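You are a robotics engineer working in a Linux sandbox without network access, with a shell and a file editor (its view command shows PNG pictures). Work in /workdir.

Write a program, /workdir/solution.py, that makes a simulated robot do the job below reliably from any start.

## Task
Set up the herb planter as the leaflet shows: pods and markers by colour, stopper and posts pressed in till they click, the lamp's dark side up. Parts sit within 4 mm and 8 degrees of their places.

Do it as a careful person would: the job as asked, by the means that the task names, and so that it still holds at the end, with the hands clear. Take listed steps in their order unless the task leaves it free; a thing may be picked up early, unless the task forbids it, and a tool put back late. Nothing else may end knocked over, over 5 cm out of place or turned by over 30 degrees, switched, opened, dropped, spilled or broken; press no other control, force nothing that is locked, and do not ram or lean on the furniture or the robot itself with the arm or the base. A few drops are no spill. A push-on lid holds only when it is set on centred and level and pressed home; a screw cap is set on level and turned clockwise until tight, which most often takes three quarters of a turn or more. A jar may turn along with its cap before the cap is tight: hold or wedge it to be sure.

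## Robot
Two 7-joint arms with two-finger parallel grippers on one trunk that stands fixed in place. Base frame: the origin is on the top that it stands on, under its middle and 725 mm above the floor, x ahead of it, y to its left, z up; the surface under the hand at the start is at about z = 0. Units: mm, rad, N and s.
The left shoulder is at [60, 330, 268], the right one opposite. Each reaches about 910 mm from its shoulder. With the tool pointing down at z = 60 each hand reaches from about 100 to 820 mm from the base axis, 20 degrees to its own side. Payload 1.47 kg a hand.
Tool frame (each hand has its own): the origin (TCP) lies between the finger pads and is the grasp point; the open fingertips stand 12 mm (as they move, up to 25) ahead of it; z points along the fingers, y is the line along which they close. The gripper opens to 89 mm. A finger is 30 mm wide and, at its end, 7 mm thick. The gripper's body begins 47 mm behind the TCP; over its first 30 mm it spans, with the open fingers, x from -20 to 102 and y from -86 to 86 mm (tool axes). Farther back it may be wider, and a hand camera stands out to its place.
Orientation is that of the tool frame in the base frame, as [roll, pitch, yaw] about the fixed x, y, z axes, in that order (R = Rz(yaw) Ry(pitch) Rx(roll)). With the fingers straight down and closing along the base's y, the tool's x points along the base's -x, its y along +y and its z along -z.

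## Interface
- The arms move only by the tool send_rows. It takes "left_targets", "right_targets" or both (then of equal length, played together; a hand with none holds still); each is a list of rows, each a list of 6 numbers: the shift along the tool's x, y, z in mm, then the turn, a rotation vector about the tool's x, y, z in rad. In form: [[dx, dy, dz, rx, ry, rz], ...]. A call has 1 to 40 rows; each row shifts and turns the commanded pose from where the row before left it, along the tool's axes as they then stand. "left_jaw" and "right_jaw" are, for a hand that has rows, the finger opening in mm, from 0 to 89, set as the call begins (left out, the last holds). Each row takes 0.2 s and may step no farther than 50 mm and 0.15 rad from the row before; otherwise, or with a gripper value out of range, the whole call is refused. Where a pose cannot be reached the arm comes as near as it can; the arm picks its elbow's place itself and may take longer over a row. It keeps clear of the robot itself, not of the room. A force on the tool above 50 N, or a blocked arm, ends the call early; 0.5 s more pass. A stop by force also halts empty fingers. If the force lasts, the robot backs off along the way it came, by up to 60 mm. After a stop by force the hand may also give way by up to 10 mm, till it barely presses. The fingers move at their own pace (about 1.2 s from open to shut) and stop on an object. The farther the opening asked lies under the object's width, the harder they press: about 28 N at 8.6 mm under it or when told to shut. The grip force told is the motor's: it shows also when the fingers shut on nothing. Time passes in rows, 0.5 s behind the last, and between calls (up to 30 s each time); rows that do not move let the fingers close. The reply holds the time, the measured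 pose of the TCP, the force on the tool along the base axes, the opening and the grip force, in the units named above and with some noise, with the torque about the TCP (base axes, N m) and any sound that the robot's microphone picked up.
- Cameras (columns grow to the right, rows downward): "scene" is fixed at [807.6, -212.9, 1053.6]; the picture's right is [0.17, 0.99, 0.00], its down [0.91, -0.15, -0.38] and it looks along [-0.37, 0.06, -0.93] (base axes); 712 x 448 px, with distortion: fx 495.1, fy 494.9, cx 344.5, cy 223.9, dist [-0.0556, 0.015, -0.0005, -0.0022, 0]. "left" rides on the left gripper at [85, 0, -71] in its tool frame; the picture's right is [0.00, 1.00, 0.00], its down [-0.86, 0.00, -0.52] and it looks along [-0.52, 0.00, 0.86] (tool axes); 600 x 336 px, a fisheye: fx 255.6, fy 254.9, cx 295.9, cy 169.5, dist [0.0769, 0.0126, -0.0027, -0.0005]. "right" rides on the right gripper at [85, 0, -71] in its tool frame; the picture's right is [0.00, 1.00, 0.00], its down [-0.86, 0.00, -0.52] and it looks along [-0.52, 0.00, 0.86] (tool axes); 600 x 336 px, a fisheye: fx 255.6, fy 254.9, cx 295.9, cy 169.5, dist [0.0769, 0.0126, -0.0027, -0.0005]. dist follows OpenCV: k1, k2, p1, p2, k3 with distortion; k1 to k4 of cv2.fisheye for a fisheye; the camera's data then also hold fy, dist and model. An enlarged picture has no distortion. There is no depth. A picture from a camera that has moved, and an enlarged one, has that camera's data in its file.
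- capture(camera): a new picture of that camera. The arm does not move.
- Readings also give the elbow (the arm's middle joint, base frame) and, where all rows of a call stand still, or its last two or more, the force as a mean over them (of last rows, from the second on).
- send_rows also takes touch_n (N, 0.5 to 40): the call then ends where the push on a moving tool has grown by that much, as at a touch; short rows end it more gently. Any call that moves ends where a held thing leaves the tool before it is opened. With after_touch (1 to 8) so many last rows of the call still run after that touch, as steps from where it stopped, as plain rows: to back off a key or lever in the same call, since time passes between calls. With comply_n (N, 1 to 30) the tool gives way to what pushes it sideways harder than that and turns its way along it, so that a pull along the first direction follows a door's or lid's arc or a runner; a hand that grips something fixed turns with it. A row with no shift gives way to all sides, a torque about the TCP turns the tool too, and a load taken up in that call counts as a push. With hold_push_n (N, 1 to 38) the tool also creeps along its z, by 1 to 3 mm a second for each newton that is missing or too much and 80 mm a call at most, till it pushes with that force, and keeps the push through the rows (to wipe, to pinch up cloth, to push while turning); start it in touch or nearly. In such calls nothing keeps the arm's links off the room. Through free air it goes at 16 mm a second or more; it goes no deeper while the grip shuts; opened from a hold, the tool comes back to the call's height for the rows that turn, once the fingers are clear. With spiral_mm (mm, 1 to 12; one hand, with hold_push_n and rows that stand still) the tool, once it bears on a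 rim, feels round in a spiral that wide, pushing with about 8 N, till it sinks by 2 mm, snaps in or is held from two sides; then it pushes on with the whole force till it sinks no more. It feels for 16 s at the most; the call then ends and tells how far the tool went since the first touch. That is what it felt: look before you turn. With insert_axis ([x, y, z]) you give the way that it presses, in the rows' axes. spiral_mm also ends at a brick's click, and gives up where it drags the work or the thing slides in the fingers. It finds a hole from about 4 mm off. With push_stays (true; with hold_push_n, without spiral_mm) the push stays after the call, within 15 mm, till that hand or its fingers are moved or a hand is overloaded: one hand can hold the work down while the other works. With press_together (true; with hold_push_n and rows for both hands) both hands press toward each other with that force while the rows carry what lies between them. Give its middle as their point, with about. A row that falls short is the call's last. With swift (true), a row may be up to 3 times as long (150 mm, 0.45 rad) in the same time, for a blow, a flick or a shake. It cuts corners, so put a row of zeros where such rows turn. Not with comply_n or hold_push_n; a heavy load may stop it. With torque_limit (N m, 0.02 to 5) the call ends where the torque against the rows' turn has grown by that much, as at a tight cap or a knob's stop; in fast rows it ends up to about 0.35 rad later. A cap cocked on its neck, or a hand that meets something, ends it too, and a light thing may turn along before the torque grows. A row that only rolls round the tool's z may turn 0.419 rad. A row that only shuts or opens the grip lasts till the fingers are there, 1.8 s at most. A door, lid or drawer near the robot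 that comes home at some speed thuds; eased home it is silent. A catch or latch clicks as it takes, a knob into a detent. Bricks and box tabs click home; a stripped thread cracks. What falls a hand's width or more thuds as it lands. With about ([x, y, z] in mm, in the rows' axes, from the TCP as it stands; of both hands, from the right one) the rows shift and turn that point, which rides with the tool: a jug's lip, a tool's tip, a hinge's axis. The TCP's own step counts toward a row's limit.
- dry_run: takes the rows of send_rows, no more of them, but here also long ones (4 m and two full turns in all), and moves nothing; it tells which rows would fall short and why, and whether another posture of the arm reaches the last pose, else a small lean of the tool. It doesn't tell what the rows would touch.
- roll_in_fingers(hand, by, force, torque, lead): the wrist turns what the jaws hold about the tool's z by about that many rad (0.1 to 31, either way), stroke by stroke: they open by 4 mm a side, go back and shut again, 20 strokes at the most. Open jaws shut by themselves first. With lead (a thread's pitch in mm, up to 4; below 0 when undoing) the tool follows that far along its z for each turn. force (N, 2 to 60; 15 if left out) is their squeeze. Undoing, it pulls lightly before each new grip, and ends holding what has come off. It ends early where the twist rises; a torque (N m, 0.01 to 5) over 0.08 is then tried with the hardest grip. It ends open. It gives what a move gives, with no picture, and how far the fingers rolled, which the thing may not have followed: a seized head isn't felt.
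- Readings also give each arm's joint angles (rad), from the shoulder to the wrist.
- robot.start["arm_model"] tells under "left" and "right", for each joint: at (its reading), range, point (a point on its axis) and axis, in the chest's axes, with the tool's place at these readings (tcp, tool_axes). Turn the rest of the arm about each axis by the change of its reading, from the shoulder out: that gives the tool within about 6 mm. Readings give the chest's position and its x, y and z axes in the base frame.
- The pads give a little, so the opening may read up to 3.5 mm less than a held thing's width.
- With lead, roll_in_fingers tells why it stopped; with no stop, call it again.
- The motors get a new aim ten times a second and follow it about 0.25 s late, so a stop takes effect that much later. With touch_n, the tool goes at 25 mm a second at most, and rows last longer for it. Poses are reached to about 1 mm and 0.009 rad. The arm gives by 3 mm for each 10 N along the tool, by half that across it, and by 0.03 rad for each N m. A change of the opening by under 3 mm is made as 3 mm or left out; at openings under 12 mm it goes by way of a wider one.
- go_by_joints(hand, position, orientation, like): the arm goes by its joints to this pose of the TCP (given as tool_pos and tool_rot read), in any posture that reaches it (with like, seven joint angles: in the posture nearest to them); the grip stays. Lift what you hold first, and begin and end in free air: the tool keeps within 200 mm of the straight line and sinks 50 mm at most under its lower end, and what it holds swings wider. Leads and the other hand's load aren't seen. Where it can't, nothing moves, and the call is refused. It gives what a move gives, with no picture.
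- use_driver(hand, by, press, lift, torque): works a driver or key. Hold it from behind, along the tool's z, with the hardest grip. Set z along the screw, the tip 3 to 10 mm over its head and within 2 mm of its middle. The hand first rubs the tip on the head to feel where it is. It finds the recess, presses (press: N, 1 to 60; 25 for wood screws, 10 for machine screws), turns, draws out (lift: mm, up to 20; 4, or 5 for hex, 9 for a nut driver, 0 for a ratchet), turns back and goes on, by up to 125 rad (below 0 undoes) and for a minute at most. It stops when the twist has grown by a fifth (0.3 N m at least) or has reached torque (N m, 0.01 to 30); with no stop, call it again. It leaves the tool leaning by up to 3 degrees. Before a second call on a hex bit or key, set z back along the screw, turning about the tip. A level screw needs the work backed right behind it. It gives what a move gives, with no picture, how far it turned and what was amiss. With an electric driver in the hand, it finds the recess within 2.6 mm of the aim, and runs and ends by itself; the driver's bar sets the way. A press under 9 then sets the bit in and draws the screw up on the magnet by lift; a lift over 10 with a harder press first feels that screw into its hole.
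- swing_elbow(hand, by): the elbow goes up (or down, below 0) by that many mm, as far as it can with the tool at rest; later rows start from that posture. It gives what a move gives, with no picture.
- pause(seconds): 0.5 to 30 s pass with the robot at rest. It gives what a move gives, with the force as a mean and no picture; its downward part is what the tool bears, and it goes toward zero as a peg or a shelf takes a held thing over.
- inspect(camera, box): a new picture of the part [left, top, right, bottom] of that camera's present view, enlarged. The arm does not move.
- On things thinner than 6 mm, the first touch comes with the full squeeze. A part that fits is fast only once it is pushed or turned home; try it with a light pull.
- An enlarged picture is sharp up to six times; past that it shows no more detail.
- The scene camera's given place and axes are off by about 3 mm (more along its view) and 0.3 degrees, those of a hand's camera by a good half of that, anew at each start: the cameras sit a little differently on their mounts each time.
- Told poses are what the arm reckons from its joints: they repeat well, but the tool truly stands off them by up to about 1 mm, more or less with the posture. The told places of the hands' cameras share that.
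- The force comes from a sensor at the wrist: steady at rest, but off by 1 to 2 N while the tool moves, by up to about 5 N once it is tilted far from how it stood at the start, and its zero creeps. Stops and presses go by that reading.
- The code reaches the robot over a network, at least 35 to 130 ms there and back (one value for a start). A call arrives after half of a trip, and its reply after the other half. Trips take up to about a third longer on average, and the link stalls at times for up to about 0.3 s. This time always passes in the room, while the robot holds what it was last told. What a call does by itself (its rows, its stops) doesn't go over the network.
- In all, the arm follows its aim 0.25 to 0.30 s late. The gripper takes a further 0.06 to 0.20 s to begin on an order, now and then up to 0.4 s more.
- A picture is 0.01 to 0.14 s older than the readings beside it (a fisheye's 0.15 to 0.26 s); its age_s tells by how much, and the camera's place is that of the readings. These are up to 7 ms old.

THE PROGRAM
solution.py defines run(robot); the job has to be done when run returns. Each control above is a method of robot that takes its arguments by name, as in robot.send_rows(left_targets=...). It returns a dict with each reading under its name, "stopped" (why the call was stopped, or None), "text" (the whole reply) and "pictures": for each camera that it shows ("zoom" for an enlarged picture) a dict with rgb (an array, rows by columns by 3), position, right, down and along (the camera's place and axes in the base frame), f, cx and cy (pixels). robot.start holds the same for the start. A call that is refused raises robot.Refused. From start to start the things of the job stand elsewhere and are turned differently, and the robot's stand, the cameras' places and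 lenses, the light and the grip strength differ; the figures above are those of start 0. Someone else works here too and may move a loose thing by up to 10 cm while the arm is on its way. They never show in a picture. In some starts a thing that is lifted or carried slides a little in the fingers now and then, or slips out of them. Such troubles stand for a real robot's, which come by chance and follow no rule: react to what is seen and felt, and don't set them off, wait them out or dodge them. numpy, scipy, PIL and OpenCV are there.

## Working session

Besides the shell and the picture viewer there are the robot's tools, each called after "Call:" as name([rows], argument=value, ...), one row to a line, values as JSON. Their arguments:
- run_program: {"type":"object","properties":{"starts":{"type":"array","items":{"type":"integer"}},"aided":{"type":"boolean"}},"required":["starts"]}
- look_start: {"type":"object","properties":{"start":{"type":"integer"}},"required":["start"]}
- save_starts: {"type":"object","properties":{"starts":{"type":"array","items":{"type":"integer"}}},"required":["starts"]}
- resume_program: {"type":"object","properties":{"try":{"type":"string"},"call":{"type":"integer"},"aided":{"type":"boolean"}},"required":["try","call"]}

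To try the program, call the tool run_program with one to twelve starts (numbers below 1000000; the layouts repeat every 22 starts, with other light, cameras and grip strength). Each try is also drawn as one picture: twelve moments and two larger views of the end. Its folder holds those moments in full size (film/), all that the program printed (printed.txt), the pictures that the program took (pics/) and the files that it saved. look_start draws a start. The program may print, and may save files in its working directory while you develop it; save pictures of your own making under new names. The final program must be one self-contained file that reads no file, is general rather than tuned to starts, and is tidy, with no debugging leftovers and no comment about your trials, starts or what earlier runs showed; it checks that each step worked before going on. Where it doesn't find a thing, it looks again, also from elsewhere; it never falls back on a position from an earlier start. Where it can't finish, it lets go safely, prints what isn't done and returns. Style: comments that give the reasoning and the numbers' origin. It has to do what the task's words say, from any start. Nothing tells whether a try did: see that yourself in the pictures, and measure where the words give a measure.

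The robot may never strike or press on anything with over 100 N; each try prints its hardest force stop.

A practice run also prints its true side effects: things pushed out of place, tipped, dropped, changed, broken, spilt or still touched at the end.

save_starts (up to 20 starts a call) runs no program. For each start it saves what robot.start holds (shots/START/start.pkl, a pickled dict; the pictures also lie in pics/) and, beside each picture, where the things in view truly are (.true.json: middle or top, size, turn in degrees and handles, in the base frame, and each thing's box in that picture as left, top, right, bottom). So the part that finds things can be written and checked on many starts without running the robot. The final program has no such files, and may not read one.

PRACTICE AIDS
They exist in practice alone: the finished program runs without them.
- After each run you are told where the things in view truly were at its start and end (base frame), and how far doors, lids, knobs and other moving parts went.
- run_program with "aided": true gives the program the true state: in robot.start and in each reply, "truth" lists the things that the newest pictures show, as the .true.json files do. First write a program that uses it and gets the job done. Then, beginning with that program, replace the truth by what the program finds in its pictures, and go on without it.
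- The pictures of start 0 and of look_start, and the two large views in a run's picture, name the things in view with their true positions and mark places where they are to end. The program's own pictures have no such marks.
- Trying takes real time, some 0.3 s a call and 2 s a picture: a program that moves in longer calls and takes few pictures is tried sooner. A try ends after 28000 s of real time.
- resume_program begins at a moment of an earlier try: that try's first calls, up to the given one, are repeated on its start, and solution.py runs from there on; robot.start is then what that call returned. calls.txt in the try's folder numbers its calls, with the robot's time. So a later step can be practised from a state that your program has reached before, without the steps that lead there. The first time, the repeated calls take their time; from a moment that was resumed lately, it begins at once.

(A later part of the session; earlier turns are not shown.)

```bash
cd /workdir && cat src/g_job.py
```

```text
# ---------------------------------------------------------------------------------------- the job

ATTEMPTS = 7  # at each step


class Job:
    def __init__(self, robot):
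        self.robot = robot
        self.arms = [Arm(robot, side) for side in ("left", "right")]
        self.scene_error = np.eye(4)
        self.world = self.planner = None
        self.steps = []
        self.origin = None  # the seat from which the part in the hand was taken

    # ---- pictures

    def scene_view(self, frame):
        picture = self.robot.inspect(camera="scene", box=[int(v) for v in frame])["pictures"]["zoom"]
        return View(picture, self.scene_error, sum((arm.solids(arm.joints, arm.tool) for arm in self.arms), Solids()))

    def whole_scene(self):
        height, width = np.shape(self.robot.start["pictures"]["scene"]["rgb"])[:2]
        return self.scene_view([0, 0, width - 1, height - 1])

    def scene_tiles(self):
        """Overlapping views, each about 600 mm wide, of the table within the arms' reach."""
        plain = View(self.robot.start["pictures"]["scene"], np.eye(4), Solids())
        places = self.world.work_area()
        pixels = plain.pixels(places[plain.border(places) > 0])
        whole = np.array(plain.image.shape[1::-1]) - 1
        size = whole * min(1.0, 600 / plain.pixel_size(self.world.planter.middle) / whole[0])
        overlap = 0.17 * size[0]
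        last = np.clip(pixels.max(0) - size, 0, whole - size)
        first = np.minimum(pixels.min(0), last)
        counts = np.ceil((last - first) / (size - overlap)).astype(int) + 1
        corners = np.array(list(itertools.product(*map(np.linspace, first, last, counts))))
        return [self.scene_view([*corner, *(corner + size)]) for corner in corners
                if (np.abs(pixels - corner - size / 2) < (size - overlap) / 2).all(1).any()]

    def hand_view(self, arm, points, settled=False):
        """An enlarged picture of the points from the arm's camera."""
        if not settled:  # the picture is up to 0.26 s older than the pose told with it
            arm.read(self.robot.pause(seconds=0.6))
        lens = self.robot.start["pictures"][arm.side]
        local = apply(inverse(arm.tool @ arm.camera), points)
        off_axis = np.arctan2(norm(local[:, :2], axis=1), local[:, 2])[:, None]
        pixels = lens["f"] * off_axis * (1 + lens["dist"][0] * off_axis ** 2) * unit(local[:, :2])
        # Beyond 200 pixels from the middle the fisheye's picture is stretched too much when it is flattened.
        pixels = np.clip(np.clip(pixels, -200, 200) + [lens["cx"], lens["cy"]], 12, np.shape(lens["rgb"])[1::-1] - np.array(13))
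        frame = [int(v) for v in (*(pixels.min(0) - 12), *(pixels.max(0) + 12))]
        picture = self.robot.inspect(camera=arm.side, box=frame)["pictures"]["zoom"]
        return View(picture, arm.mount_error, gripper(round(arm.opening))[0].moved(arm.tool))

    def close_up(self, arm, thing, margin, settled=False):
        points = apply(thing.pose, thing.shape.points[::5])
        return self.hand_view(arm, np.vstack([points + shift for shift in radial(around(6), margin)]), settled)

    # ---- moving about

    def go(self, arm, goal, opening=None):
        """Takes the hand to `goal` on a free path, after the other arm has gone to its rest."""
        for other in self.arms:
            if other is not arm and goal is not arm.rest:
                self.park(other)
        route = self.planner.route(arm, goal, opening or 0)
        if route is None:
            log('noroute', arm.side, arm.joints, arm.aim[:3, 3], goal[:3, 3], goal[:3, 2], arm.posture(goal)); pickle.dump((arm.side, arm.aim, goal, opening), open(f'noroute{SPY.n}.pkl', 'wb')); log('nr', views=[self.whole_scene()])  #DEV
            raise Trouble(f"no free path for the {arm.side} hand")
        arm.travel(*route, opening)

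    def park(self, arm):
        if arm.aim is not arm.rest:
            self.go(arm, arm.rest)

    def view_from_near(self, thing, margin, preference=lambda sight: 0.0):
        """Takes a free hand to where it sees the thing well, and returns its view; None if there is no such place."""
        choice = self.planner.viewpoint([arm for arm in self.arms if not arm.load], thing, preference)
        if not choice.arm:
            return None
        with self.planner.trying(choice):
            self.go(choice.arm, choice.tool, WIDE)
        return self.close_up(choice.arm, thing, margin)

    def views_from_two_sides(self, part):
        """One picture cannot tell a part's height; two can, if they are taken some 45 degrees apart."""
        first = self.view_from_near(part, 25)
        if first is None:
            raise Trouble(f"no view of the {part.kind.name}")
        second = self.view_from_near(part, 25, lambda sight: 3 * max(0.0, 0.8 - angle(sight, first.eye - part.middle)))
        return [first, second or first]

    # ---- finding things

    def survey(self):
        """Finds everything, reads the leaflet, and learns how the cameras truly sit."""
        for arm in self.arms:  # nothing is known yet, so the hands first rise above whatever may stand there
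            arm.move(shifted(arm.aim, max(0.0, arm.rest[2, 3] - arm.aim[2, 3]) * Z), step=48)
            here, rest = Step(arm.aim, arm.joints), Step(arm.rest, arm.posture(arm.rest))
            arm.travel([here], arm.across(here, rest), [rest])
        world = find_world(self.whole_scene())
        if world is None:
            raise Trouble("the planter is not to be seen")
        self.world, self.planner = world, Planner(world, self.arms)
        for arm in self.arms:
            self.calibrate_hand(arm)
            self.park(arm)
        whole, *tiles = scene = [self.whole_scene(), *self.scene_tiles()]
        self.scene_error, _ = calibrate(scene, world.planter.pose, Solids(), [3, 3, 5] + [0.005] * 3,
                                        [0.3] * 3 + [0.001] * 3)
        for thing in (world.board, world.leaflet):
            thing.pose = Fit(thing.shape, thing.pose, scene, world.planter.solids, STANDING, reach=14).pose
        world.search(tiles)
        log('survey', report(self), self.scene_error[:3, 3], views=scene)  #DEV
        self.sweep(whole.eye)
        herbs = read_leaflet(world.leaflet, whole)
        if herbs is None:
            panel = Thing(PATCH, world.leaflet.pose @ pose([105, 48, 0]))
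            herbs = read_leaflet(world.leaflet, self.view_from_near(panel, 0) or whole)
        log('leaflet', herbs)  #DEV
        if herbs is None:
            raise Trouble("the leaflet cannot be read")
        self.planner.unseen = Solids()
        self.steps = leaflet_steps(world.planter, herbs)

    def calibrate_hand(self, arm):
        """Seen with the wrist at three rolls, the planter stays in one place only if the camera's place is right."""
        world, rolls, views = self.world, (-1.4, 0.0, 1.4), []
        choice = self.planner.viewpoint([arm], world.planter, rolls=rolls)
        if choice.arm:
            for roll in rolls:
                self.go(arm, choice.tool @ pose(R=turn(roll * Z)), WIDE)
                views.append(self.close_up(arm, world.planter, 10))
            rough = Fit(PLANTER, world.planter.pose, views, Solids(), STANDING, reach=14).pose
            mount_error, T = calibrate(views, rough, world.solids(world.planter), [1.7] * 3 + [0.003] * 3, STANDING)
            shares = [Fit(PLANTER, T, [view], Solids(), UNMOVED).share for view in views]
            log('calib', arm.side, mount_error[:3, 3], np.array(shares), vs_truth(Thing(PLANTER, T)))  #DEV
            if min(shares) < 0.35:
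                raise Trouble("the planter is not where it was seen")
            arm.mount_error, world.planter.pose = mount_error, T

    def look_again(self):
        """After trouble: finds out what the hands still hold and where everything is now."""
        for arm in self.arms:
            if arm.load and not self.still_holds(arm):
                self.world.dropped.add(arm.load.kind)
                self.world.forget(arm.load)
                arm.load = None
                arm.move(backed(arm.aim, 30), WIDER_TO_GRASP[0] + GRIPS[self.world.vanished[-1].kind][0])
            self.park(arm)
        whole, tiles = self.whole_scene(), self.scene_tiles()
        self.world.update(whole, tiles, [arm.load for arm in self.arms])
        log('again', report(self), views=[whole, *tiles])  #DEV
        self.sweep(whole.eye)

    def sweep(self, scene_eye):
        """Seeks missing parts with the hand cameras: first where they were last and where the scene camera is blind."""
        world = self.world
        places = world.work_area()
        places = places[world.solids().distances(places).min(0) > 5]
        urge = (1 + 10.0 * world.solids().hide(places, scene_eye)) * np.exp(np.minimum(world.board.margin(places), 0) / 100)
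        for part in world.vanished[-1:]:
            urge += 30 * np.exp(-norm((places - part.middle)[:, :2], axis=1) / 80)
        neighbours = norm(places[:, None] - places, axis=2) < 80
        for _ in range(14):
            if not any(map(world.missing, KIT)):
                break
            best = np.argmax(neighbours @ urge)
            urge[neighbours[best]] *= 0.3
            view = self.view_from_near(Thing(PATCH, pose(places[best] * [1, 1, 0])), 40)
            if view:
                world.search([view])
                log('sweep', places[best], report(self), views=[view])  #DEV
                urge[(view.border(places) > 40) & ~(world.solids() + view.robot_solids).hide(places, view.eye)] *= 0.2

    def measure(self, part, views):
        """Updates a loose part's pose from hand views of where it was last seen."""
        world, kind, others = self.world, part.kind, self.world.solids(part)
        steps = np.arange(-30, 31, kind.grain)
        pixels = views[0].pixels(apply(part.pose, kind.spot) + np.array(list(itertools.product(steps, steps, [0]))))
        found = world.anyhow(kind, views, pixels, others)
        if len(views) > 1 and kind in world.dropped:  # it may have come to rest on anything
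            anywhere = best_fit(kind, [(0, part.pose), (0, found.pose)], views, others, FREE)
            found = anywhere if anywhere.merit > found.merit + 0.1 * found.samples else found
        log('measure', kind.name, found, 'moved', found.middle - part.middle, vs_truth(found), views=views)  #DEV
        if found.share < DOUBTFUL:
            world.forget(part)
            raise Trouble(f"the {kind.name} is no longer where it was")
        turned = found.pose[:3, 0] @ part.pose[:3, 0] < 0  # its outline is the same from both sides
        part.shape, part.pose = found.shape, found.pose @ pose(R=turn(turned * np.pi * Z))

    def measure_planter(self, views):
        """The planter is light, and each part that goes in may shift it a little."""
        planter = self.world.planter
        found = Fit(PLANTER, planter.pose, views, self.world.solids(planter), UNMOVED)
        log('planter', found, found.middle - planter.middle, vs_truth(found), views=views)  #DEV
        if found.samples >= 20:
            if found.share < LIKELY:
                raise Trouble("the planter is no longer where it was")
            self.world.move_planter(found.pose)

    # ---- taking a part

    def fetch(self, seat):
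        """Picks up a part for the seat. Returns the arm that has it and the seat to take it to."""
        world, studied = self.world, {}
        parts = [part for part in world.parts if part.kind is seat.kind and not part.seat]
        if not parts:
            raise Trouble(f"no {seat.kind.name} is to be found")

        def needs_study(part):
            return part not in studied and (part.tilt > 0.02 or part.kind in world.dropped)

        part = min(parts, key=lambda part: part.tilt)
        for _ in range(7):
            if needs_study(part):
                studied[part] = self.views_from_two_sides(part)
                self.measure(part, studied[part])
            choice = self.planner.next_move(parts, seat)
            if not choice.arm:
                raise Trouble(f"no way to take the {seat.kind.name} to its place")
            arm, (part, target, opening) = choice.arm, choice.detail
            log('plan', arm.side, choice.cost, choice.tool[:3, 3], choice.tool[:3, 2], opening, 'direct' if target is seat else 'STAGE')  #DEV
            if needs_study(part):
                continue
            with self.planner.trying(choice):
                self.go(arm, backed(choice.tool, STAND_OFF), opening)
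                planned = Thing(part.shape, part.pose)
                self.measure(part, [self.close_up(arm, part, 25), *studied.get(part, [])])
                change = rotvec(part.pose[:3, :3] @ planned.pose[:3, :3].T)
                if part.kind.is_round:
                    change = swing(planned.pose[:3, 2], part.pose[:3, 2])
                if norm(part.middle - planned.middle) < 5 and norm(change) < 0.12:  # else the grasp is planned anew
                    self.grasp(arm, part, pose(part.middle, turn(change)) @ shifted(choice.tool, -planned.middle))
                    return arm, target
        raise Trouble(f"the {seat.kind.name} does not stay in its place")

    def grasp(self, arm, part, tool):
        world, kind, width = self.world, part.kind, GRIPS[part.kind][0]

        def give_up(reason):
            arm.move(backed(tool, STAND_OFF), step=20)
            raise Trouble(reason)

        arm.move(backed(tool, 45))
        if arm.move(tool, touch_n=7)["stopped"]:
            give_up(f"the fingers met something beside the {kind.name}")
        arm.settle(tool, [10 * Z])
        view = self.close_up(arm, part, 10)
        last_look = Fit(part.shape, part.pose, [view], world.solids(part), UNMOVED)
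        log('last', last_look, last_look.middle - part.middle, views=[view])  #DEV
        if last_look.share < 0.25 and last_look.samples >= 24:
            give_up(f"the {kind.name} is not between the fingers")
        arm.set_fingers(max(0, width - 12))  # 8.6 mm under its width give the full squeeze
        log('grip', arm.opening, arm.squeeze, arm.force)  #DEV
        if not -4.5 < arm.opening - width < 2:
            arm.set_fingers(width + WIDER_TO_RELEASE)
            give_up(f"the fingers did not close on the {kind.name}")
        shift = self.planner.way_out(part)
        in_holder = part.shape is not kind
        self.origin = Seat(kind, world.board, inverse(world.board.pose) @ part.pose, 20.0 * in_holder * (kind is not LAMP))
        if in_holder:
            world.empty_holders += kind.holder.moved(part.pose)
        # The pads centre the part and turn it square to themselves.
        held = inverse(arm.tool) @ part.pose
        middle, axis = apply(held, kind.middle) * [1, 0, 1], unit(held[:3, 2] * [1, 0, 1])
        across = Y if held[1, 1] >= 0 else -Y
        R = np.array([np.cross(across, axis), across, axis]).T
        arm.load, arm.load_pose, part.shape = part, pose(middle - R @ kind.middle, R), kind
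        if shift.any():
            arm.move(shifted(tool, shift + 0.7 * Z), step=6)
        if arm.move(shifted(tool, shift + 35 * Z), step=12)["stopped"]:
            raise Trouble(f"the {kind.name} did not come up")

    def still_holds(self, arm):
        arm.read(self.robot.pause(seconds=0.6))
        return arm.squeeze > 8 and arm.opening > 1.5

    def measure_load(self, arm):
        """Updates the pose of the part in the fingers, and tells whether it has slid."""
        part, kind = arm.load, arm.load.kind
        if not self.still_holds(arm):
            raise Trouble(f"the {kind.name} has slipped out")
        view = self.close_up(arm, part, 20, settled=True)
        found = find_in_fingers(kind, part.pose, backed(arm.tool, -12), view)
        change = norm(apply(found.pose, kind.points) - apply(part.pose, kind.points), axis=1).max()
        log('load', found, 'change', change, 'was', vs_truth(part), 'now', vs_truth(found), views=[view])  #DEV
        part.pose, arm.load_pose = found.pose, inverse(arm.tool) @ found.pose
        return change > 4

    # ---- putting it in

    def carry(self, arm, wanted):
        """Brings the part over the wanted seat or, if it cannot go in as it is held, over a free spot.

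        Returns that seat and the part's pose in it at which to let go.
        """
        part, planner = arm.load, self.planner
        for _ in range(3):
            for seat in (wanted, *planner.rests(part, np.eye(3)) * (part.kind.with_holder is part.kind), self.origin):
                choice = planner.place(arm, inverse(arm.load_pose), seat, planner.obstacles(arm))
                if choice.arm:
                    break
            else:
                raise Trouble(f"no way to put the {part.kind.name} down")
            with planner.trying(choice):
                self.go(arm, shifted(choice.tool, (seat.depth + OVER_SEAT - choice.detail[2, 3]) * Z))
            if not self.measure_load(arm):
                break
        return seat, choice.detail

    def insert(self, arm, seat, end):
        """Lowers the part into the seat by feel, till it has the pose `end` there, and lets go."""
        part, clicks = arm.load, arm.clicks

        def tool_at(height):
            return shifted(seat.pose @ end @ inverse(arm.load_pose), (height - end[2, 3]) * Z)

        def height():
            return part.pose[2, 3] - seat.pose[2, 3]

        def line_up(height):
            arm.move(tool_at(height), step=10)
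            arm.settle(tool_at(height), apply(arm.load_pose, np.outer([-0.45, 0.45], part.kind.size * X)))

        def lower():
            """Down to where a sliding part is let go, else till it bears; the arm gives by 2 mm under 7 N."""
            way = (end[2, 3] or -7) - height()
            return arm.move(shifted(arm.aim, way * Z), step=3, touch_n=7 if seat.depth else 3)["stopped"]

        def caught():
            """A part that bears when it is over half way in is home, and has only slid in the fingers."""
            return height() > max(0.45 * seat.depth or 8, end[2, 3] + 2.5)

        on_planter = seat.on is self.world.planter
        if on_planter:
            self.measure_planter([self.close_up(arm, seat.on, 5, settled=True)])
        line_up(seat.depth + 5)
        bears = lower()
        log('down', end[2, 3], height(), bears is not None, arm.force, vs_truth(part))  #DEV
        for _ in range(1 + (part.kind is DOME)):  # a dome can catch twice, on the pod and on the basket
            if seat.depth and caught() and self.still_holds(arm):
                arm.feel_for_hole()
                log('spiral', height(), arm.force, (inverse(seat.pose) @ part.pose)[:3, 3])  #DEV
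                if part.kind is DOME and not caught():  # let go off centre, it tips into the well
                    line_up(4)
                bears = lower()
        try:
            if self.still_holds(arm):
                if on_planter:
                    self.measure_planter([self.close_up(arm, seat.on, 5, settled=True)])
                if not (bears or end[2, 3]) or caught() and height() > seat.depth - 11:
                    raise Trouble(f"the {part.kind.name} does not go in")
                if seat.clicks and arm.clicks == clicks:
                    arm.press_till_click()
                    log('press', height(), arm.force, vs_truth(part))  #DEV
        except Trouble:
            arm.move(tool_at(seat.depth + OVER_SEAT), step=10)
            raise
        seat.awaits_click = seat.clicks and arm.clicks == clicks
        arm.load, part.pose = None, seat.pose
        if on_planter:
            part.seat, seat.part = seat, part
        arm.set_fingers(GRIPS[part.kind][0] + WIDER_TO_RELEASE)
        arm.move(backed(arm.aim, STAND_OFF), step=20)

    def press(self, seat):
        """Presses on the part in the seat with shut fingers: till it clicks, or just lightly to free a jam.

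        Tells whether its top was found as low as it should be.
        """
        choice = self.planner.press(seat)
        if not choice.arm:
            raise Trouble(f"no way to press the {seat.kind.name}")
        arm, clicks = choice.arm, choice.arm.clicks
        with self.planner.trying(choice):
            self.go(arm, shifted(choice.tool, (seat.depth + 10) * Z), 0)
            arm.set_fingers(0)
            arm.move(shifted(choice.tool, -3 * Z), step=3, touch_n=6)
            low_enough = apart(arm.tool, choice.tool) < 4
            if seat.awaits_click and low_enough and arm.clicks == clicks:
                arm.press_till_click()
            log('fingerpress', arm.tool[2, 3] - choice.tool[2, 3], arm.force)  #DEV
            arm.move(shifted(choice.tool, STAND_OFF * Z), step=20)
        seat.awaits_click &= arm.clicks == clicks
        return low_enough

    def sits_right(self, seat, views):
        """Whether the views show the part home, with a margin to the 4 mm and 8 degrees that are allowed."""
        part = seat.part
        under = [other for other in self.world.parts if part.kind is DOME and norm(other.middle - part.middle) < 35]
        found = find_in_seat(part.kind, seat.pose, views, self.world.solids(part, *under))
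        off = inverse(seat.pose) @ found.pose
        turned = angle(off[:3, 2], Z) if part.kind.is_round else norm(rotvec(off[:3, :3]))
        log('check', found, off[:3, 3], turned, vs_truth(Thing(part.kind, seat.pose)), views=views)  #DEV
        right = found.share > DOUBTFUL and norm(off[:3, 3]) < 3.2 and turned < 0.11
        part.pose = seat.pose if right else found.pose
        return right

    def fill(self, seat):
        """Does one step of the leaflet, and checks it."""
        log('=====', seat.kind.name)  #DEV
        for _ in range(4):  # the part may have to be put down and taken anew on the way
            if not seat.part:
                holding = [(arm, seat) for arm in self.arms if arm.load]
                arm, target = holding[0] if holding else self.fetch(seat)
                self.insert(arm, *self.carry(arm, target))
                if seat.part and not seat.awaits_click and self.sits_right(seat, [self.close_up(arm, seat.part, 15)]):
                    return
        part = seat.part
        if not part:
            raise Trouble(f"the {seat.kind.name} cannot be held so that it goes in")
        right = self.sits_right(seat, self.views_from_two_sides(part))
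        if seat.awaits_click or part.pose[2, 3] > seat.pose[2, 3] + 2:
            self.press(seat)
            right = self.sits_right(seat, self.views_from_two_sides(part))
        if not right:  # it is taken up again like any loose part
            part.seat = seat.part = None
            self.world.dropped.add(part.kind)
            raise Trouble(f"the {part.kind.name} does not sit right")
        if seat.awaits_click:
            raise Trouble(f"the {part.kind.name} has not clicked")

    def withdraw(self):
        """Puts back what a hand still holds, and takes the hands away."""
        for arm in self.arms:
            if arm.load and self.still_holds(arm):
                self.insert(arm, *self.carry(arm, self.origin))
            self.park(arm)

    def insist(self, step, *arguments):
        """Runs a step, after trouble again with a new look round; tells whether it came to its end."""
        for attempt in range(ATTEMPTS):
            try:
                if attempt and self.steps:
                    self.look_again()
                step(*arguments)
                return True
            except (Trouble, self.robot.Refused) as trouble:
                print(f"Setback: {trouble}.")
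                log('TROUBLE', trouble)  #DEV
        return False


def run(robot):
    job = Job(robot)
    if not job.insist(job.survey):
        print("Not done: all steps, as the things could not be made out.")
        return
    left = list(itertools.dropwhile(lambda seat: job.insist(job.fill, seat), job.steps))
    job.insist(job.withdraw)
    print(f"Not done: {', '.join(seat.kind.name for seat in left)}." if left else "The planter is set up.")
```

```bash
cd /workdir && cat src/e_arm.py; cat src/a_head.py
```

```text
# ---------------------------------------------------------------------------------------- the arms

DOWN = np.diag([1.0, -1.0, -1.0])  # fingers straight down, the hand camera on the +x side

WRIST, WRIST_ASIDE = 247.0, 76.0  # in the arm's model, the wrist's hinge is so far behind the TCP and off its axis
Step = namedtuple("Step", "tool joints")


class Trouble(Exception):
    """A step did not work; the job looks again and tries anew."""


def link_reach(opening):
    """A finger rides on two parallel 55 mm links: how far they reach outward and forward."""
    outward = opening / 2 - 9.0
    return outward, np.sqrt(55.0 ** 2 - outward ** 2)


def fingertip(opening):
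    """How far the fingertips stand ahead of the TCP: 12 when open, 25 when nearly shut."""
    return link_reach(opening)[1] - 30.0


@lru_cache(None)
def gripper(opening):
    """The gripper's solids in the tool frame (measured in pictures of it) and points on their surface."""
    pad, tip = opening / 2, fingertip(opening)
    outward, forward = link_reach(opening)
    pivot = np.array([0, 35.0, -91.0])
    joint = pivot + [0, outward, forward]
    knuckle = pivot + turn(-0.38 * X) @ (joint - pivot) * 0.9
    finger = (box((-16, 16), (pad, pad + 7.5), (tip - 40, tip))
              + box((-9, 9), (pad + 7.5, pad + 14), (tip - 40, tip - 8))
              + box((-14, 14), (pad + 4, pad + 18), (tip - 54, tip - 40))
              + bar(joint, [0, pad + 11, tip - 46], 12, 7.5)
              + bar(knuckle - 0.2 * (joint - knuckle), joint, 7, 7.5) + bar(pivot, knuckle, 7, 7))
    fingers = finger + finger.moved(pose(R=turn(np.pi * Z)))
    body = (box((-24, 30), (-52, 52), (-75, -47)) + box((-35, 36), (-51, 51), (-150, -75))
            + box((-57, -35), (-25, 25), (-122, -82)))
    camera = box((75, 109), (-13, 13), (-101, -67)) + bar([35, 0, -122], [85, 0, -88], 7, 6)
    points = np.vstack(fingers.surfaces(8) + (body + camera).surfaces(13))
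    return fingers + body, points[points[:, 2] > -125]


class Arm:
    """One arm: its readings, a model that foretells its posture, and moves given as poses."""

    def __init__(self, robot, side):
        self.robot, self.side = robot, side
        model = robot.start["arm_model"][side]
        chest = np.array(robot.start["chest position"])
        self.at, self.range = np.array(model["at"]), np.array(model["range"])
        self.points, self.axes = np.array(model["point"]) + chest, unit(np.array(model["axis"]))
        self.tool_at = pose(model["tcp"] + chest, np.array(model["tool_axes"]).T)
        self.shoulder = self.points[0]
        self.limbs = [complex(z, x) for x, _, z in np.diff(self.forward(np.zeros(7))[1][[0, 3, 4]], axis=0)]
        self.mount_error = np.eye(4)  # how the camera truly sits, against where it is said to sit
        self.load, self.load_pose = None, None  # the part in the fingers, and its pose in the tool frame
        self.clicks = 0  # how many it has heard
        self.read(robot.start)
        self.aim = self.tool  # the commanded pose, from which the next rows count
        self.idle_force = self.force  # what the sensor last read in free air
        self.camera = inverse(self.tool) @ camera_pose(robot.start["pictures"][side])
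        # Out to the side, the hand hides nothing from the scene camera and clears the leaflet (270 mm high).
        outward = np.sign(self.shoulder[1])
        self.rest = pose([380, 560 * outward, 380], turn(0.3 * outward * Z) @ DOWN)
        self.column = cylinder(66, 0, 215, *self.shoulder[:2])
        # The robot will not let its arms come closer to each other than about 40 mm.
        self.resting_solids = self.solids(self.posture(self.rest), self.rest, radius=85)

    def read(self, reply):
        side = self.side
        roll, pitch, yaw = reply[side + "_tool_rot"]
        self.tool = pose(reply[side + "_tool_pos"], turn(yaw * Z) @ turn(pitch * Y) @ turn(roll * X))
        self.joints = np.array(reply[side + "_joint angles"])
        self.force = np.array(reply[side + "_contact_force"])
        self.opening, self.squeeze = reply[side + "_grip_width"], reply[side + "_grip_force"]
        self.clicks += len(re.findall("heard:.*(snap|click)", reply["text"]))
        if self.load:
            self.load.pose = self.tool @ self.load_pose

    def forward(self, joints):
        """The tool's pose, and each joint's point and axis, for these joint angles."""
        R, t, points, axes = np.eye(3), np.zeros(3), [], []
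        for point, axis, change in zip(self.points, self.axes, joints - self.at):
            points.append(R @ point + t)
            axes.append(R @ axis)
            R = R @ turn(axis * change)
            t = points[-1] - R @ point
        return pose(t, R) @ self.tool_at, np.array(points), np.array(axes)

    def follow(self, joints, goal):
        """The joints at `goal`, reached as the arm does it, by the least joint motion; None if out of reach."""
        for _ in range(30):
            T, points, axes = self.forward(joints)
            # Lengths are scaled by 300 mm so that they weigh about as much as angles.
            error = np.r_[(goal[:3, 3] - T[:3, 3]) / 300, rotvec(goal[:3, :3] @ T[:3, :3].T)]
            if norm(error) < 0.01:
                return joints if self.in_range(joints, 0.04) and joints[3] > 0.5 else None
            J = np.r_[np.cross(axes, T[:3, 3] - points).T / 300, axes.T]
            step = J.T @ np.linalg.solve(J @ J.T + 1e-3 * np.eye(6), error)
            joints = joints + step * min(1.0, 0.5 / np.abs(step).max())
        return None

    def in_range(self, joints, margin):
        return ((joints > self.range[:, 0] + margin) & (joints < self.range[:, 1] - margin)).all()

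    def posture(self, goal):
        """The joints for `goal` with the elbow above the line from shoulder to wrist; None if there are none."""
        (upper, fore), fingers = self.limbs, goal[:3, 2]
        behind = goal[:3, 3] - WRIST * fingers - self.shoulder
        hinge = unit(np.cross(Z, behind))
        for _ in range(4):  # the wrist's place and the direction of its hinge depend on each other
            wrist = behind + WRIST_ASIDE * unit(np.cross(hinge, fingers))
            target = complex(wrist[2], norm(wrist[:2]))  # height + i * radius, in the arm's upright plane
            stretch = (abs(target) ** 2 - abs(upper) ** 2 - abs(fore) ** 2) / (2 * abs(upper * fore))
            elbow = np.arccos(np.clip(stretch, -1, 1)) + np.angle(upper / fore)
            lift = np.angle(target / (upper + fore * np.exp(1j * elbow)))
            outward = unit(wrist * [1, 1, 0])
            forearm, level = np.cos(lift + elbow) * Z + np.sin(lift + elbow) * outward, np.cross(Z, outward)
            bend = np.cross(forearm, fingers)
            hinge = unit(np.sign(bend @ hinge) * bend + 0.1 * level)  # the hinge of a straight wrist stays level
        if stretch > 0.96 or target.imag < 200:  # nearly stretched or folded, the arm gets slow and inexact
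            return None
        sense = self.axes[0][2]  # the two arms' rolling joints count in opposite senses
        joints = np.array([sense * heading(wrist), lift, 0, elbow, sense * angle_about(forearm, level, hinge),
                           angle_about(hinge, forearm, fingers), 0])
        joints[6] = sense * angle_about(fingers, self.forward(joints)[0][:3, 0], goal[:3, 0])
        joints = self.follow(joints, goal)
        return joints if joints is not None and self.in_range(joints, 0.2) and abs(joints[2]) < 0.5 else None

    def links(self, joints):
        """Centres of balls of 48 mm radius that fill the links, with the housings beside joints 2, 4 and 6."""
        T, p, a = self.forward(joints)
        share = np.linspace(0, 1, 6)[:, None]
        forearm_end = p[4] + a[4] * ((p[3] - p[4]) @ a[4])
        upper, fore = p[1] + share * (p[2] - p[1]), p[4] + share * (forearm_end - p[4])
        wrist = T[:3, 3] - np.array([[160], [205], [250]]) * T[:3, 2]
        housings = [middle + side * out for side in (-1, 1) for middle, out in
                    ((upper[1], 55 * a[1]), (p[3], 55 * a[3]), (fore[4], 40 * a[3]), (p[5], 40 * a[5]))]
        return np.vstack([upper[1:], fore, wrist, housings])

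    def solids(self, joints, tool, radius=50):
        balls = [cylinder(radius, z - 0.9 * radius, z + 0.9 * radius, x, y) for x, y, z in self.links(joints)]
        return sum(balls, self.column + gripper(round(self.opening))[0].moved(tool))

    def send(self, path, jaw=None, **options):
        """Plays a list of poses as rows, 40 to a call, and returns the last reply."""
        path = [T for A, B in zip([self.aim, *path], path) for T in between(A, B, 49, 0.149)]
        for first in range(0, len(path), 40):
            poses = path[first:first + 40]
            steps = [inverse(A) @ B for A, B in zip([self.aim, *poses], poses)]
            options[self.side + "_targets"] = [np.r_[T[:3, 3], rotvec(T[:3, :3])].round(6).tolist() for T in steps]
            if jaw is not None:
                options[self.side + "_jaw"] = float(jaw)
            reply = self.robot.send_rows(**options)
            self.read(reply)
            fell_short = "out of reach" in reply["text"]
            self.aim = self.tool if reply["stopped"] or fell_short else poses[-1]
            if fell_short:
                raise Trouble(f"the {self.side} hand fell short of its aim")
            if reply["stopped"]:
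                break
        return reply

    def move(self, goal, jaw=None, step=30, **options):
        return self.send(between(self.aim, goal, step), jaw, **options)

    def set_fingers(self, opening):
        self.send([self.aim], opening)

    def settle(self, goal, points):
        """The joints stick, which leaves the tool up to 1 mm off. Nudges it till these points of it are in place."""
        for _ in range(3):
            if norm(apply(goal, points) - apply(self.tool, points), axis=1).max() < 0.55:
                break
            self.move(goal @ inverse(self.tool) @ self.aim)

    @property
    def push(self):
        return self.force - self.idle_force

    def nudge(self, up):
        """Under load the arm bends outward, which would jam a part or drag the planter; so the aim gives way."""
        return self.move(shifted(self.aim, 0.2 * self.push * [1, 1, 0] + up * Z))

    def press_till_click(self):
        """A push fit takes up to 35 N. The arm gives by 0.3 mm for each newton, and stops at 50 N."""
        clicks = self.clicks
        for _ in range(36):
            if self.clicks > clicks or norm(self.push) > 42 or self.nudge(-min(2, 0.3 * (45 - self.push[2])))["stopped"]:
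                break
            log('   nudge', self.tool[:3, 3], self.push)  #DEV
        self.ease_off()

    def ease_off(self):
        """Takes the push away, so that the arm does not spring when the fingers open."""
        for _ in range(12):
            if self.push[2] < 2 and norm(self.push[:2]) < 2:
                break
            self.nudge(np.clip(0.3 * self.push[2], 0, 3))
            log('   ease', self.tool[:3, 3], self.push)  #DEV
        self.aim = self.tool

    def feel_for_hole(self):
        self.send([self.aim] * 2, hold_push_n=8, spiral_mm=4, insert_axis=(-self.aim[2, :3]).tolist())
        self.aim = self.tool
        self.ease_off()

    def shaft(self, T, joints):
        """Steps straight up from pose T, as far as the arm gets or there can be need."""
        steps = []
        while joints is not None and not (steps and T[2, 3] > 470):
            steps.append(Step(T, joints))
            T = shifted(T, 35 * Z)
            joints = self.follow(joints, T)
        return steps

    def across(self, first, last):
        """Steps of about a row's length from one step to another, in which all joints turn evenly."""
        coarse = [self.forward(joints)[0] for joints in np.linspace(first.joints, last.joints, 5)]
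        length = max(max(apart(A, B) / 44, norm(rotvec(A[:3, :3].T @ B[:3, :3])) / 0.13)
                     for A, B in zip(coarse, coarse[1:]))
        inner = np.linspace(first.joints, last.joints, int(4 * length) + 2)[1:-1]
        return [Step(self.forward(joints)[0], joints) for joints in inner] + [last]

    def keeps_posture(self, joints, steps):
        """Whether rows along the steps, in which the arm picks its own joint angles, stay close to theirs."""
        for step in steps:
            joints = self.follow(joints, step.tool)
            if joints is None or np.abs(joints - step.joints).max() > (0.6 if self.load else 0.1):
                return False
        return True

    def go_by_joints(self, steps):
        """Goes to the last of the steps by the joints; where the robot refuses that, in two halves."""
        tool, joints = steps[-1]
        angles = [np.arctan2(tool[2, 1], tool[2, 2]), np.arctan2(-tool[2, 0], norm(tool[:2, 0])), heading(tool[:, 0])]
        try:
            reply = self.robot.go_by_joints(hand=self.side, position=tool[:3, 3].tolist(),
                                            orientation=[float(a) for a in angles], like=joints.tolist())
        except self.robot.Refused:
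            log('refused', len(steps), tool[:3, 3], joints)  #DEV
            if len(steps) == 1:
                raise
            self.go_by_joints(steps[:len(steps) // 2])
            return self.go_by_joints(steps[len(steps) // 2:])
        self.read(reply)
        self.aim = self.tool if reply["stopped"] else tool
        self.expect_free(reply)

    def expect_free(self, reply):
        if reply["stopped"]:
            raise Trouble(f"the {self.side} hand was stopped on its way")

    def travel(self, rise, across, descent, jaw=None):
        """Goes up, across and down. Rows are gentler on a load, but going by the joints sets the posture right."""
        rows = rise[1:] + across + descent[1:]
        if not self.keeps_posture(rise[-1].joints, across + descent):
            self.expect_free(self.send([step.tool for step in rise], jaw))
            # Over a dozen steps the joints' way is straight enough for the robot to take it as it is.
            for first in range(0, len(across), 12):
                self.go_by_joints(across[first:first + 12])
            rows = descent[1:]
        if rows:
            self.expect_free(self.send([step.tool for step in rows], jaw))
        goal = descent[-1].tool
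        if apart(self.tool, goal) > 3:  # after a stop the robot's aim can differ from the one kept here
            self.aim = self.tool
            self.expect_free(self.move(goal))
        self.aim, self.idle_force = goal, self.force


"""Sets up the herb planter in the leaflet's order: baskets, pods, domes, markers, stopper, posts, lamp.

Every thing has a small model made of boxes, cylinders and the edges that show in a picture. The scene
camera finds the things, the hand cameras measure them again just before each grasp and each insertion,
and the same models tell which grasps and paths are free. A part that lies or leans is stood up first.
Each part is checked in its place before the next one is fetched.

Lengths are in mm, angles in rad, forces in N. A pose is a 4 x 4 matrix in the base frame.
"""
import itertools
import re
from collections import namedtuple
from contextlib import contextmanager
from functools import lru_cache

import cv2
import numpy as np
```

```bash
cd /workdir && cat src/f_planner.py
```

```text
# ---------------------------------------------------------------------------------------- planning

# Each part's width between the pads, and the points (x, z) on it at which it may be held, the best one
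# first. The fingertips reach 10 mm past that point; the stopper's 22 leaves them 2 mm above the planter.
GRIPS = {BASKET: (44, [(0, 34), (0, 22), (9, 34), (-9, 34), (0, 10)]),
         DOME: (52, [(0, 24), (9, 24), (-9, 24), (0, 15)]),
         STOPPER: (30, [(0, 22), (0, 14)]), POST: (16, [(0, 100), (0, 65), (0, 45)]),
         LAMP: (36, [(0, 6), (0, 13), (35, 9), (-35, 9), (80, 13), (-80, 13), (95, 13), (-95, 13)]),
         **dict.fromkeys(PODS.values(), (36, [(0, 40), (0, 24), (9, 40), (-9, 40), (0, 10)])),
         **dict.fromkeys(MARKERS.values(), (6, [(0, 72)]))}
PAST = 10.0
WIDER_TO_GRASP, WIDER_TO_RELEASE = (18, 9), 10  # the fingers open less where room is short
WIDE = 80  # so far apart, the fingers hide little from the hand camera
GOOD_ENOUGH = 3.6  # about the cost of a hand that leans by 45 degrees at both ends of a carry, in tight room
STAND_OFF = 75.0  # from so far back the hand camera sees a part whole, clear of the fingers
OVER_ALL = 235.0  # from this height a short part can be carried over the posts
OVER_SEAT = 25.0  # a held part is looked at when it is so far above what it goes into


class Seat:
    """Where a part is to go: a pose in the frame of the thing `on`.

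    `depth` is the way from first contact to home. A part that `slides` may be let go once it is a third
    of the way in, as the fingers cannot follow it down; one that `clicks` has to be pressed.
    """

    def __init__(self, kind, on, T, depth=0.0, slides=False, clicks=False):
        self.kind, self.on, self.local, self.depth, self.slides, self.clicks = kind, on, T, depth, slides, clicks
        self.part, self.awaits_click = None, clicks

    @property
    def pose(self):
        return self.on.pose @ self.local


def leaflet_steps(planter, herbs):
    """The seats in the leaflet's order. The planter's holes are 32 mm deep, the filler's 8 mm."""
    def seats(kinds, places, z, depth, **how):
        return [Seat(kind, planter, pose([*at, z]), depth, **how) for kind, at in zip(kinds, places)]

    return (seats([BASKET] * 3, WELLS, 28, 32, slides=True)
            + seats([PODS[herb] for herb in herbs], WELLS, 32, 40, slides=True)  # on the basket's floor
            + seats([DOME] * 3, WELLS, PLANTER_TOP, 20)
            + seats([MARKERS[herb] for herb in herbs], MARKER_HOLES, 28, 32)
            + seats([STOPPER], [FILLER], 52, 8, clicks=True)
            + seats([POST] * 2, POST_HOLES, 28, 32, clicks=True)
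            + seats([LAMP], [np.mean(POST_HOLES, 0)], 148, 14))  # on the posts' shoulders


# A pose for one arm's tool, what it costs, and whatever else goes with it.
Choice = namedtuple("Choice", "cost arm tool detail")
NO_CHOICE = Choice(np.inf, None, None, None)
Move = namedtuple("Move", "part seat opening")


def backed(T, distance):
    return shifted(T, -distance * T[:3, 2])


def lean_cost(lean):
    return 1.2 * lean ** 2 + 0.3 * lean


def like_turns(kind):
    """The turns about its z that leave a part as it was; a marker has its name on both sides."""
    return around(24 if kind.is_round else 2)


def cheapest(choices, extra_cost, bound=np.inf):
    """The best choice under `bound`. `extra_cost` is slow, so it is asked only where it can matter."""
    best = NO_CHOICE
    for choice in sorted(choices, key=lambda choice: choice.cost):
        if choice.cost >= min(bound, best.cost - 0.03):
            break
        cost = choice.cost + extra_cost(choice)
        if cost < min(bound, best.cost):
            best = choice._replace(cost=cost)
    return best


class Planner:
    """Chooses grasps, viewpoints and paths that are in reach and clear of everything known."""

    def __init__(self, world, arms):
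        self.world, self.arms = world, arms
        self.failed = []  # choices that did not work out
        self.unseen = box((-1500, 1500), (-1500, 1500), (0, 150))  # till all parts are found: a post's height

    @contextmanager
    def trying(self, choice):
        """A choice that ends in trouble is remembered, so that another one is tried next time."""
        self.failed.append(choice)
        yield
        self.failed.pop()

    def ground(self):
        return TABLE + self.world.board.solids

    def obstacles(self, arm, *without):
        other = next(other for other in self.arms if other is not arm)
        return self.world.solids(arm.load, *without) + self.unseen + arm.column + other.resting_solids

    def choice(self, arm, T, cost=0.0, detail=None):
        """Costs a tool pose: best is an upright hand, the wrist's roll near its middle, the arm half bent."""
        wrist = T[:3, 3] - WRIST * T[:3, 2] - arm.shoulder
        if T[2, 2] > -0.1 or norm(wrist) > 770:
            return NO_CHOICE
        lean = np.arccos(min(1.0, -T[2, 2]))
        roll = wrap(heading(wrist) - heading(T[:2, 0] + [-T[1, 1], T[0, 1]]))
        stretch = max(0.0, norm(wrist) - 540, 300 - norm(wrist[:2])) / 100
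        repeats = sum(old.arm is arm and apart(old.tool, T) < 25 and np.abs(old.tool - T)[:3, :3].max() < 0.3
                      for old in self.failed)
        return Choice(cost + lean_cost(lean) + 0.01 * roll ** 4 + 0.2 * stretch ** 2 + 2 * repeats,
                      arm, T, detail)

    def strain(self, arm, poses, opening, obstacles):
        """The added cost of tight room at these poses; infinite if the hand would touch or cannot get there."""
        room, points = 15.0, gripper(opening)[1]
        if self.ground().clearance(apply(poses[0], points), 5) < 2:
            return np.inf
        for T in poses:
            room = obstacles.clearance(apply(T, points), room)
            if room < 2.5:
                return np.inf
        top = shifted(poses[-1], max(0.0, OVER_ALL - poses[-1][2, 3]) * Z)
        for T in (*poses[:2], top):
            joints = arm.posture(T)
            if joints is None or not self.links_clear(arm, joints, obstacles + self.ground(), 14):
                return np.inf
        return 1.5 * (1 - room / 15) ** 2

    def links_clear(self, arm, joints, solids, margin):
        links = arm.links(joints)
        # No camera watches the room behind the robot, so there the elbow stays near the shoulder.
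        if joints[1] < -0.65 + 0.008 * margin and not self.world.on_table(links[4:6], margin - 30).all():
            return False
        solids = solids.only(norm(solids.poses[:, :2, 3] - arm.shoulder[:2], axis=1) > 1)  # not its own column
        return solids.clearance(links, 70) > 48 + margin

    def route(self, arm, goal, opening):
        """The lowest way up, across and down to `goal`. Across, it keeps 20 mm from all things; else 1 mm will do."""
        points = gripper(round(max(opening, arm.opening)))[1]
        if arm.load:
            points = np.vstack([points, apply(arm.load_pose, arm.load.kind.points)])
        solids = self.obstacles(arm) + self.ground()

        def free_part(steps, margin, link_margin):
            for count, (A, B) in enumerate(zip(steps, steps[1:]), 1):
                swept = np.vstack([apply(T, points) for T in between(A.tool, B.tool, 20)])
                if solids.clearance(swept, 21) < margin or not self.links_clear(arm, B.joints, solids, link_margin):
                    return steps[:count]
            return steps

        def free_shaft(T, joints, link_margin):
            """Rising out of a holder, a part is at first within that holder's solid."""
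            room = solids.clearance(apply(T, points))
            return free_part(arm.shaft(T, joints), min(1.0, room - 1) if room > -2 else -40, link_margin)

        up = free_shaft(arm.aim, arm.joints, 0 if self.links_clear(arm, arm.joints, solids, 0) else -40)
        down = free_shaft(goal, arm.posture(goal), 0)
        for floor in sorted(step.tool[2, 3] for step in up + down)[1:] if down else ():
            rise, descent = ([step for step in shaft if step.tool[2, 3] <= floor] or shaft[:1] for shaft in (up, down))
            across = arm.across(rise[-1], descent[-1])
            if len(free_part(rise[-1:] + across, 20, 5)) > len(across):
                return rise, across, descent[::-1]
        return None

    def viewpoint(self, arms, thing, preference=lambda sight: 0.0, rolls=(0.0,)):
        """A pose from which a hand camera sees the thing; `preference` costs the direction from it to the camera."""
        choices, points = [], apply(thing.pose, thing.kind.points)
        others = self.world.solids(thing)
        for arm, distance, lean, yaw in itertools.product(arms, (125, 170, 230), (0, 0.3, 0.6, 0.9), around(12)):
            outward = unit((thing.middle - arm.shoulder) * [1, 1, 0])
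            T = backed(pose(thing.middle, turn(lean * np.cross(outward, Z)) @ turn(yaw * Z) @ DOWN), distance)
            eye = apply(T, arm.camera[:3, 3])
            cost = distance / 300 + 0.3 * (arm.aim is arm.rest) + preference(unit(eye - thing.middle))
            choices.append(self.choice(arm, T, cost, eye))

        def extra_cost(choice):
            poses = [backed(choice.tool, -20) @ pose(R=turn(roll * Z)) for roll in rolls]
            middle = choice.arm.posture(choice.tool)
            if middle is None or abs(middle[6]) + max(rolls) > 2.8:
                return np.inf
            return (3 * others.hide(points, choice.detail).mean()
                    + self.strain(choice.arm, poses, WIDE, self.obstacles(choice.arm)))

        return cheapest(choices, extra_cost)

    def way_out(self, part):
        """The sideways shift, if any, after which the part can rise freely (it may stand partly under the lamp)."""
        points = apply(part.pose, part.kind.points)
        others = self.world.solids(part).near(part.middle, 200)
        least = np.minimum(others.distances(points).min(1) - 1.5, 2.0)
        for shift in [0 * X, *radial(around(12), 10), *radial(around(12), 20), *radial(around(12), 40)]:
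            steps = [shift / 2, shift] + [shift + z * Z for z in (8, 16, 28, 42, 60)]
            if (others.distances(np.vstack([points + step for step in steps])).min(1) > least).all():
                return shift
        return 0 * X

    def pick(self, arm, part, grip, shift, obstacles, bound):
        """The best turn about the part's axis of a grip (the tool's pose in the part's frame), with its opening."""
        kind = part.kind
        level = heading(part.pose[2, :2]) if kind.is_round else 0.0  # at this turn the fingers close level
        choices = [self.choice(arm, part.pose @ pose(R=turn((level + a) * Z)) @ grip) for a in like_turns(kind)]
        choices = [choice._replace(cost=choice.cost + 0.5 * i, detail=GRIPS[kind][0] + wider)
                   for choice in choices for i, wider in enumerate(WIDER_TO_GRASP)]

        def extra_cost(choice):
            advance = fingertip(GRIPS[kind][0]) - fingertip(choice.detail)
            poses = [backed(choice.tool, d) for d in (-advance, STAND_OFF, 45, 20)]
            poses += [shifted(choice.tool, shift + z * Z) for z in (0, 40, 100)]
            return self.strain(arm, poses, choice.detail, obstacles)

        return cheapest(choices, extra_cost, bound)

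    def place(self, arm, grip, seat, obstacles, bound=np.inf):
        """The best tool pose for letting go at the seat; its detail is the part's pose there, in the seat's frame."""
        kind = seat.kind
        opening = GRIPS[kind][0] + WIDER_TO_RELEASE
        early = max(0.0, seat.depth + 2.5 - apply(grip, gripper(GRIPS[kind][0])[1])[:, 2].min()) * seat.slides
        if early > 0.67 * seat.depth:
            return NO_CHOICE
        slides = (-14, -28) * (kind is POST and seat.clicks)  # pressed, it slides in the fingers up to the palm
        ends = [pose(early * Z, turn(a * Z)) for a in like_turns(kind)]
        choices = [self.choice(arm, seat.pose @ end @ grip, early / 50, end) for end in ends]

        def extra_cost(choice):
            poses = [backed(choice.tool, d) for d in (1, STAND_OFF, 25)]
            poses += [shifted(choice.tool, z * Z) for z in (*slides, 25, seat.depth - early + OVER_SEAT + 25)]
            return self.strain(arm, poses, opening, obstacles) / 2

        return cheapest(choices, extra_cost, bound)

    def press(self, seat):
        """The best tool pose at which the shut fingertips bear on the top of the part in the seat."""
        aside = 8.0 * (seat.kind is BASKET)  # so that they meet its rim
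        top = apply(seat.pose, [0, 0, seat.kind.size[2]])
        poses = [pose(top, turn(yaw * Z) @ DOWN) @ pose([aside, 0, -fingertip(0)]) for yaw in around(24)]
        choices = [self.choice(arm, T, 0.3 * (arm.aim is arm.rest)) for arm in self.arms for T in poses]
        return cheapest(choices, lambda choice: self.strain(choice.arm, [choice.tool], 0,
                                                            self.obstacles(choice.arm, seat.part)))

    def transfer(self, part, seats, bound=12.0):
        """The best grasp of the part with which it can be put on one of the seats."""
        kind, best, shift = part.kind, NO_CHOICE, self.way_out(part)
        width, holds = GRIPS[kind]
        holder = kind.holder.moved(part.pose) if part.shape is not kind else Solids()
        obstacles = {arm: self.obstacles(arm, part) + holder for arm in self.arms}
        leans = sorted(np.arange(-11, 13) * np.pi / 12, key=lambda lean: abs(abs(lean) - part.tilt / 2))
        for (rank, (x, z)), lean, arm in itertools.product(enumerate(holds), leans, self.arms):
            cost = 0.4 * min(rank, 1) + 0.05 * rank + 0.35 * (arm.aim is arm.rest)
            at_pick, at_seat = (lean_cost(abs(abs(lean) - angle(T[:3, 2], Z))) for T in (part.pose, seats[0].pose))
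            if cost + at_pick + at_seat >= bound:
                continue
            grip = backed(pose([x, 0, z], DOWN @ turn(lean * Y)), fingertip(width) - PAST)
            if kind.solids.clearance(apply(grip, gripper(width + 10)[1])) < 4:
                continue
            pick = self.pick(arm, part, grip, shift, obstacles[arm], bound - cost - at_seat)
            for seat in seats if pick.arm else ():
                total = cost + pick.cost + self.place(arm, grip, seat, obstacles[arm], bound - cost - pick.cost).cost
                if total < bound:
                    best, bound = pick._replace(cost=total, detail=Move(part, seat, pick.detail)), total - 0.03
        return best

    def free_spots(self, part):
        """Some roomy places on the board or the table, away from their edges; those near the planter first."""
        world = self.world
        spots = apply(world.board.pose, list(itertools.product(range(-560, 561, 20), range(-140, 241, 20), [0])))
        margin = world.board.margin(spots)
        spots[:, 2] = BOARD_TOP * (margin > 0)
        spots = spots[(np.abs(margin + 10) > part.kind.size.max() / 2 + 25) & world.on_table(spots, 75)]
        others = sum((arm.column for arm in self.arms), world.solids(part))
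        room = others.distances(spots + 35 * Z).min(0) - part.kind.size.max() / 2
        worth = np.minimum(room, 70) - 0.1 * norm(spots - world.planter.middle, axis=1)
        chosen = []
        for i in np.argsort(-worth):
            if room[i] > 18 and all(norm(spots[i] - spot) > 90 for spot in chosen):
                chosen.append(spots[i])
        return chosen[:8]

    def rests(self, part, R):
        """Seats on the free spots for the part turned by R."""
        low = (part.kind.points @ R[2]).min()
        board = self.world.board
        return [Seat(part.kind, board, inverse(board.pose) @ pose(spot - R @ part.kind.middle * [1, 1, 0] - low * Z, R))
                for spot in self.free_spots(part)]

    def next_move(self, parts, seat):
        """A grasp that takes one of the parts to the seat, or to a place from which it can be taken there."""
        direct = NO_CHOICE
        for part in sorted(parts, key=lambda part: part.tilt):
            direct = min(direct, self.transfer(part, [seat], min(direct.cost, 8)), key=lambda choice: choice.cost)
        for part in parts if direct.cost > GOOD_ENOUGH and seat.kind is not LAMP else ():
            standing = self.rests(part, np.eye(3)) if part.kind.with_holder is part.kind else []
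            lying = [self.rests(part, turn(a * Z) @ turn(np.pi / 2 * X))[:4] for a in around(6 if part.tilt > 1 else 0)]
            for rests in (standing, list(itertools.chain(*zip(*lying)))):
                first = self.transfer(part, rests, min(direct.cost - 1, 8)) if rests else NO_CHOICE
                for rest in [first.detail.seat] + rests if first.arm else ():
                    here, part.pose = part.pose, rest.pose
                    onward = self.transfer(part, [seat], GOOD_ENOUGH)
                    part.pose = here
                    move = self.transfer(part, [rest], first.cost + 1) if onward.arm else NO_CHOICE
                    if move.arm:
                        return move
        return direct
```

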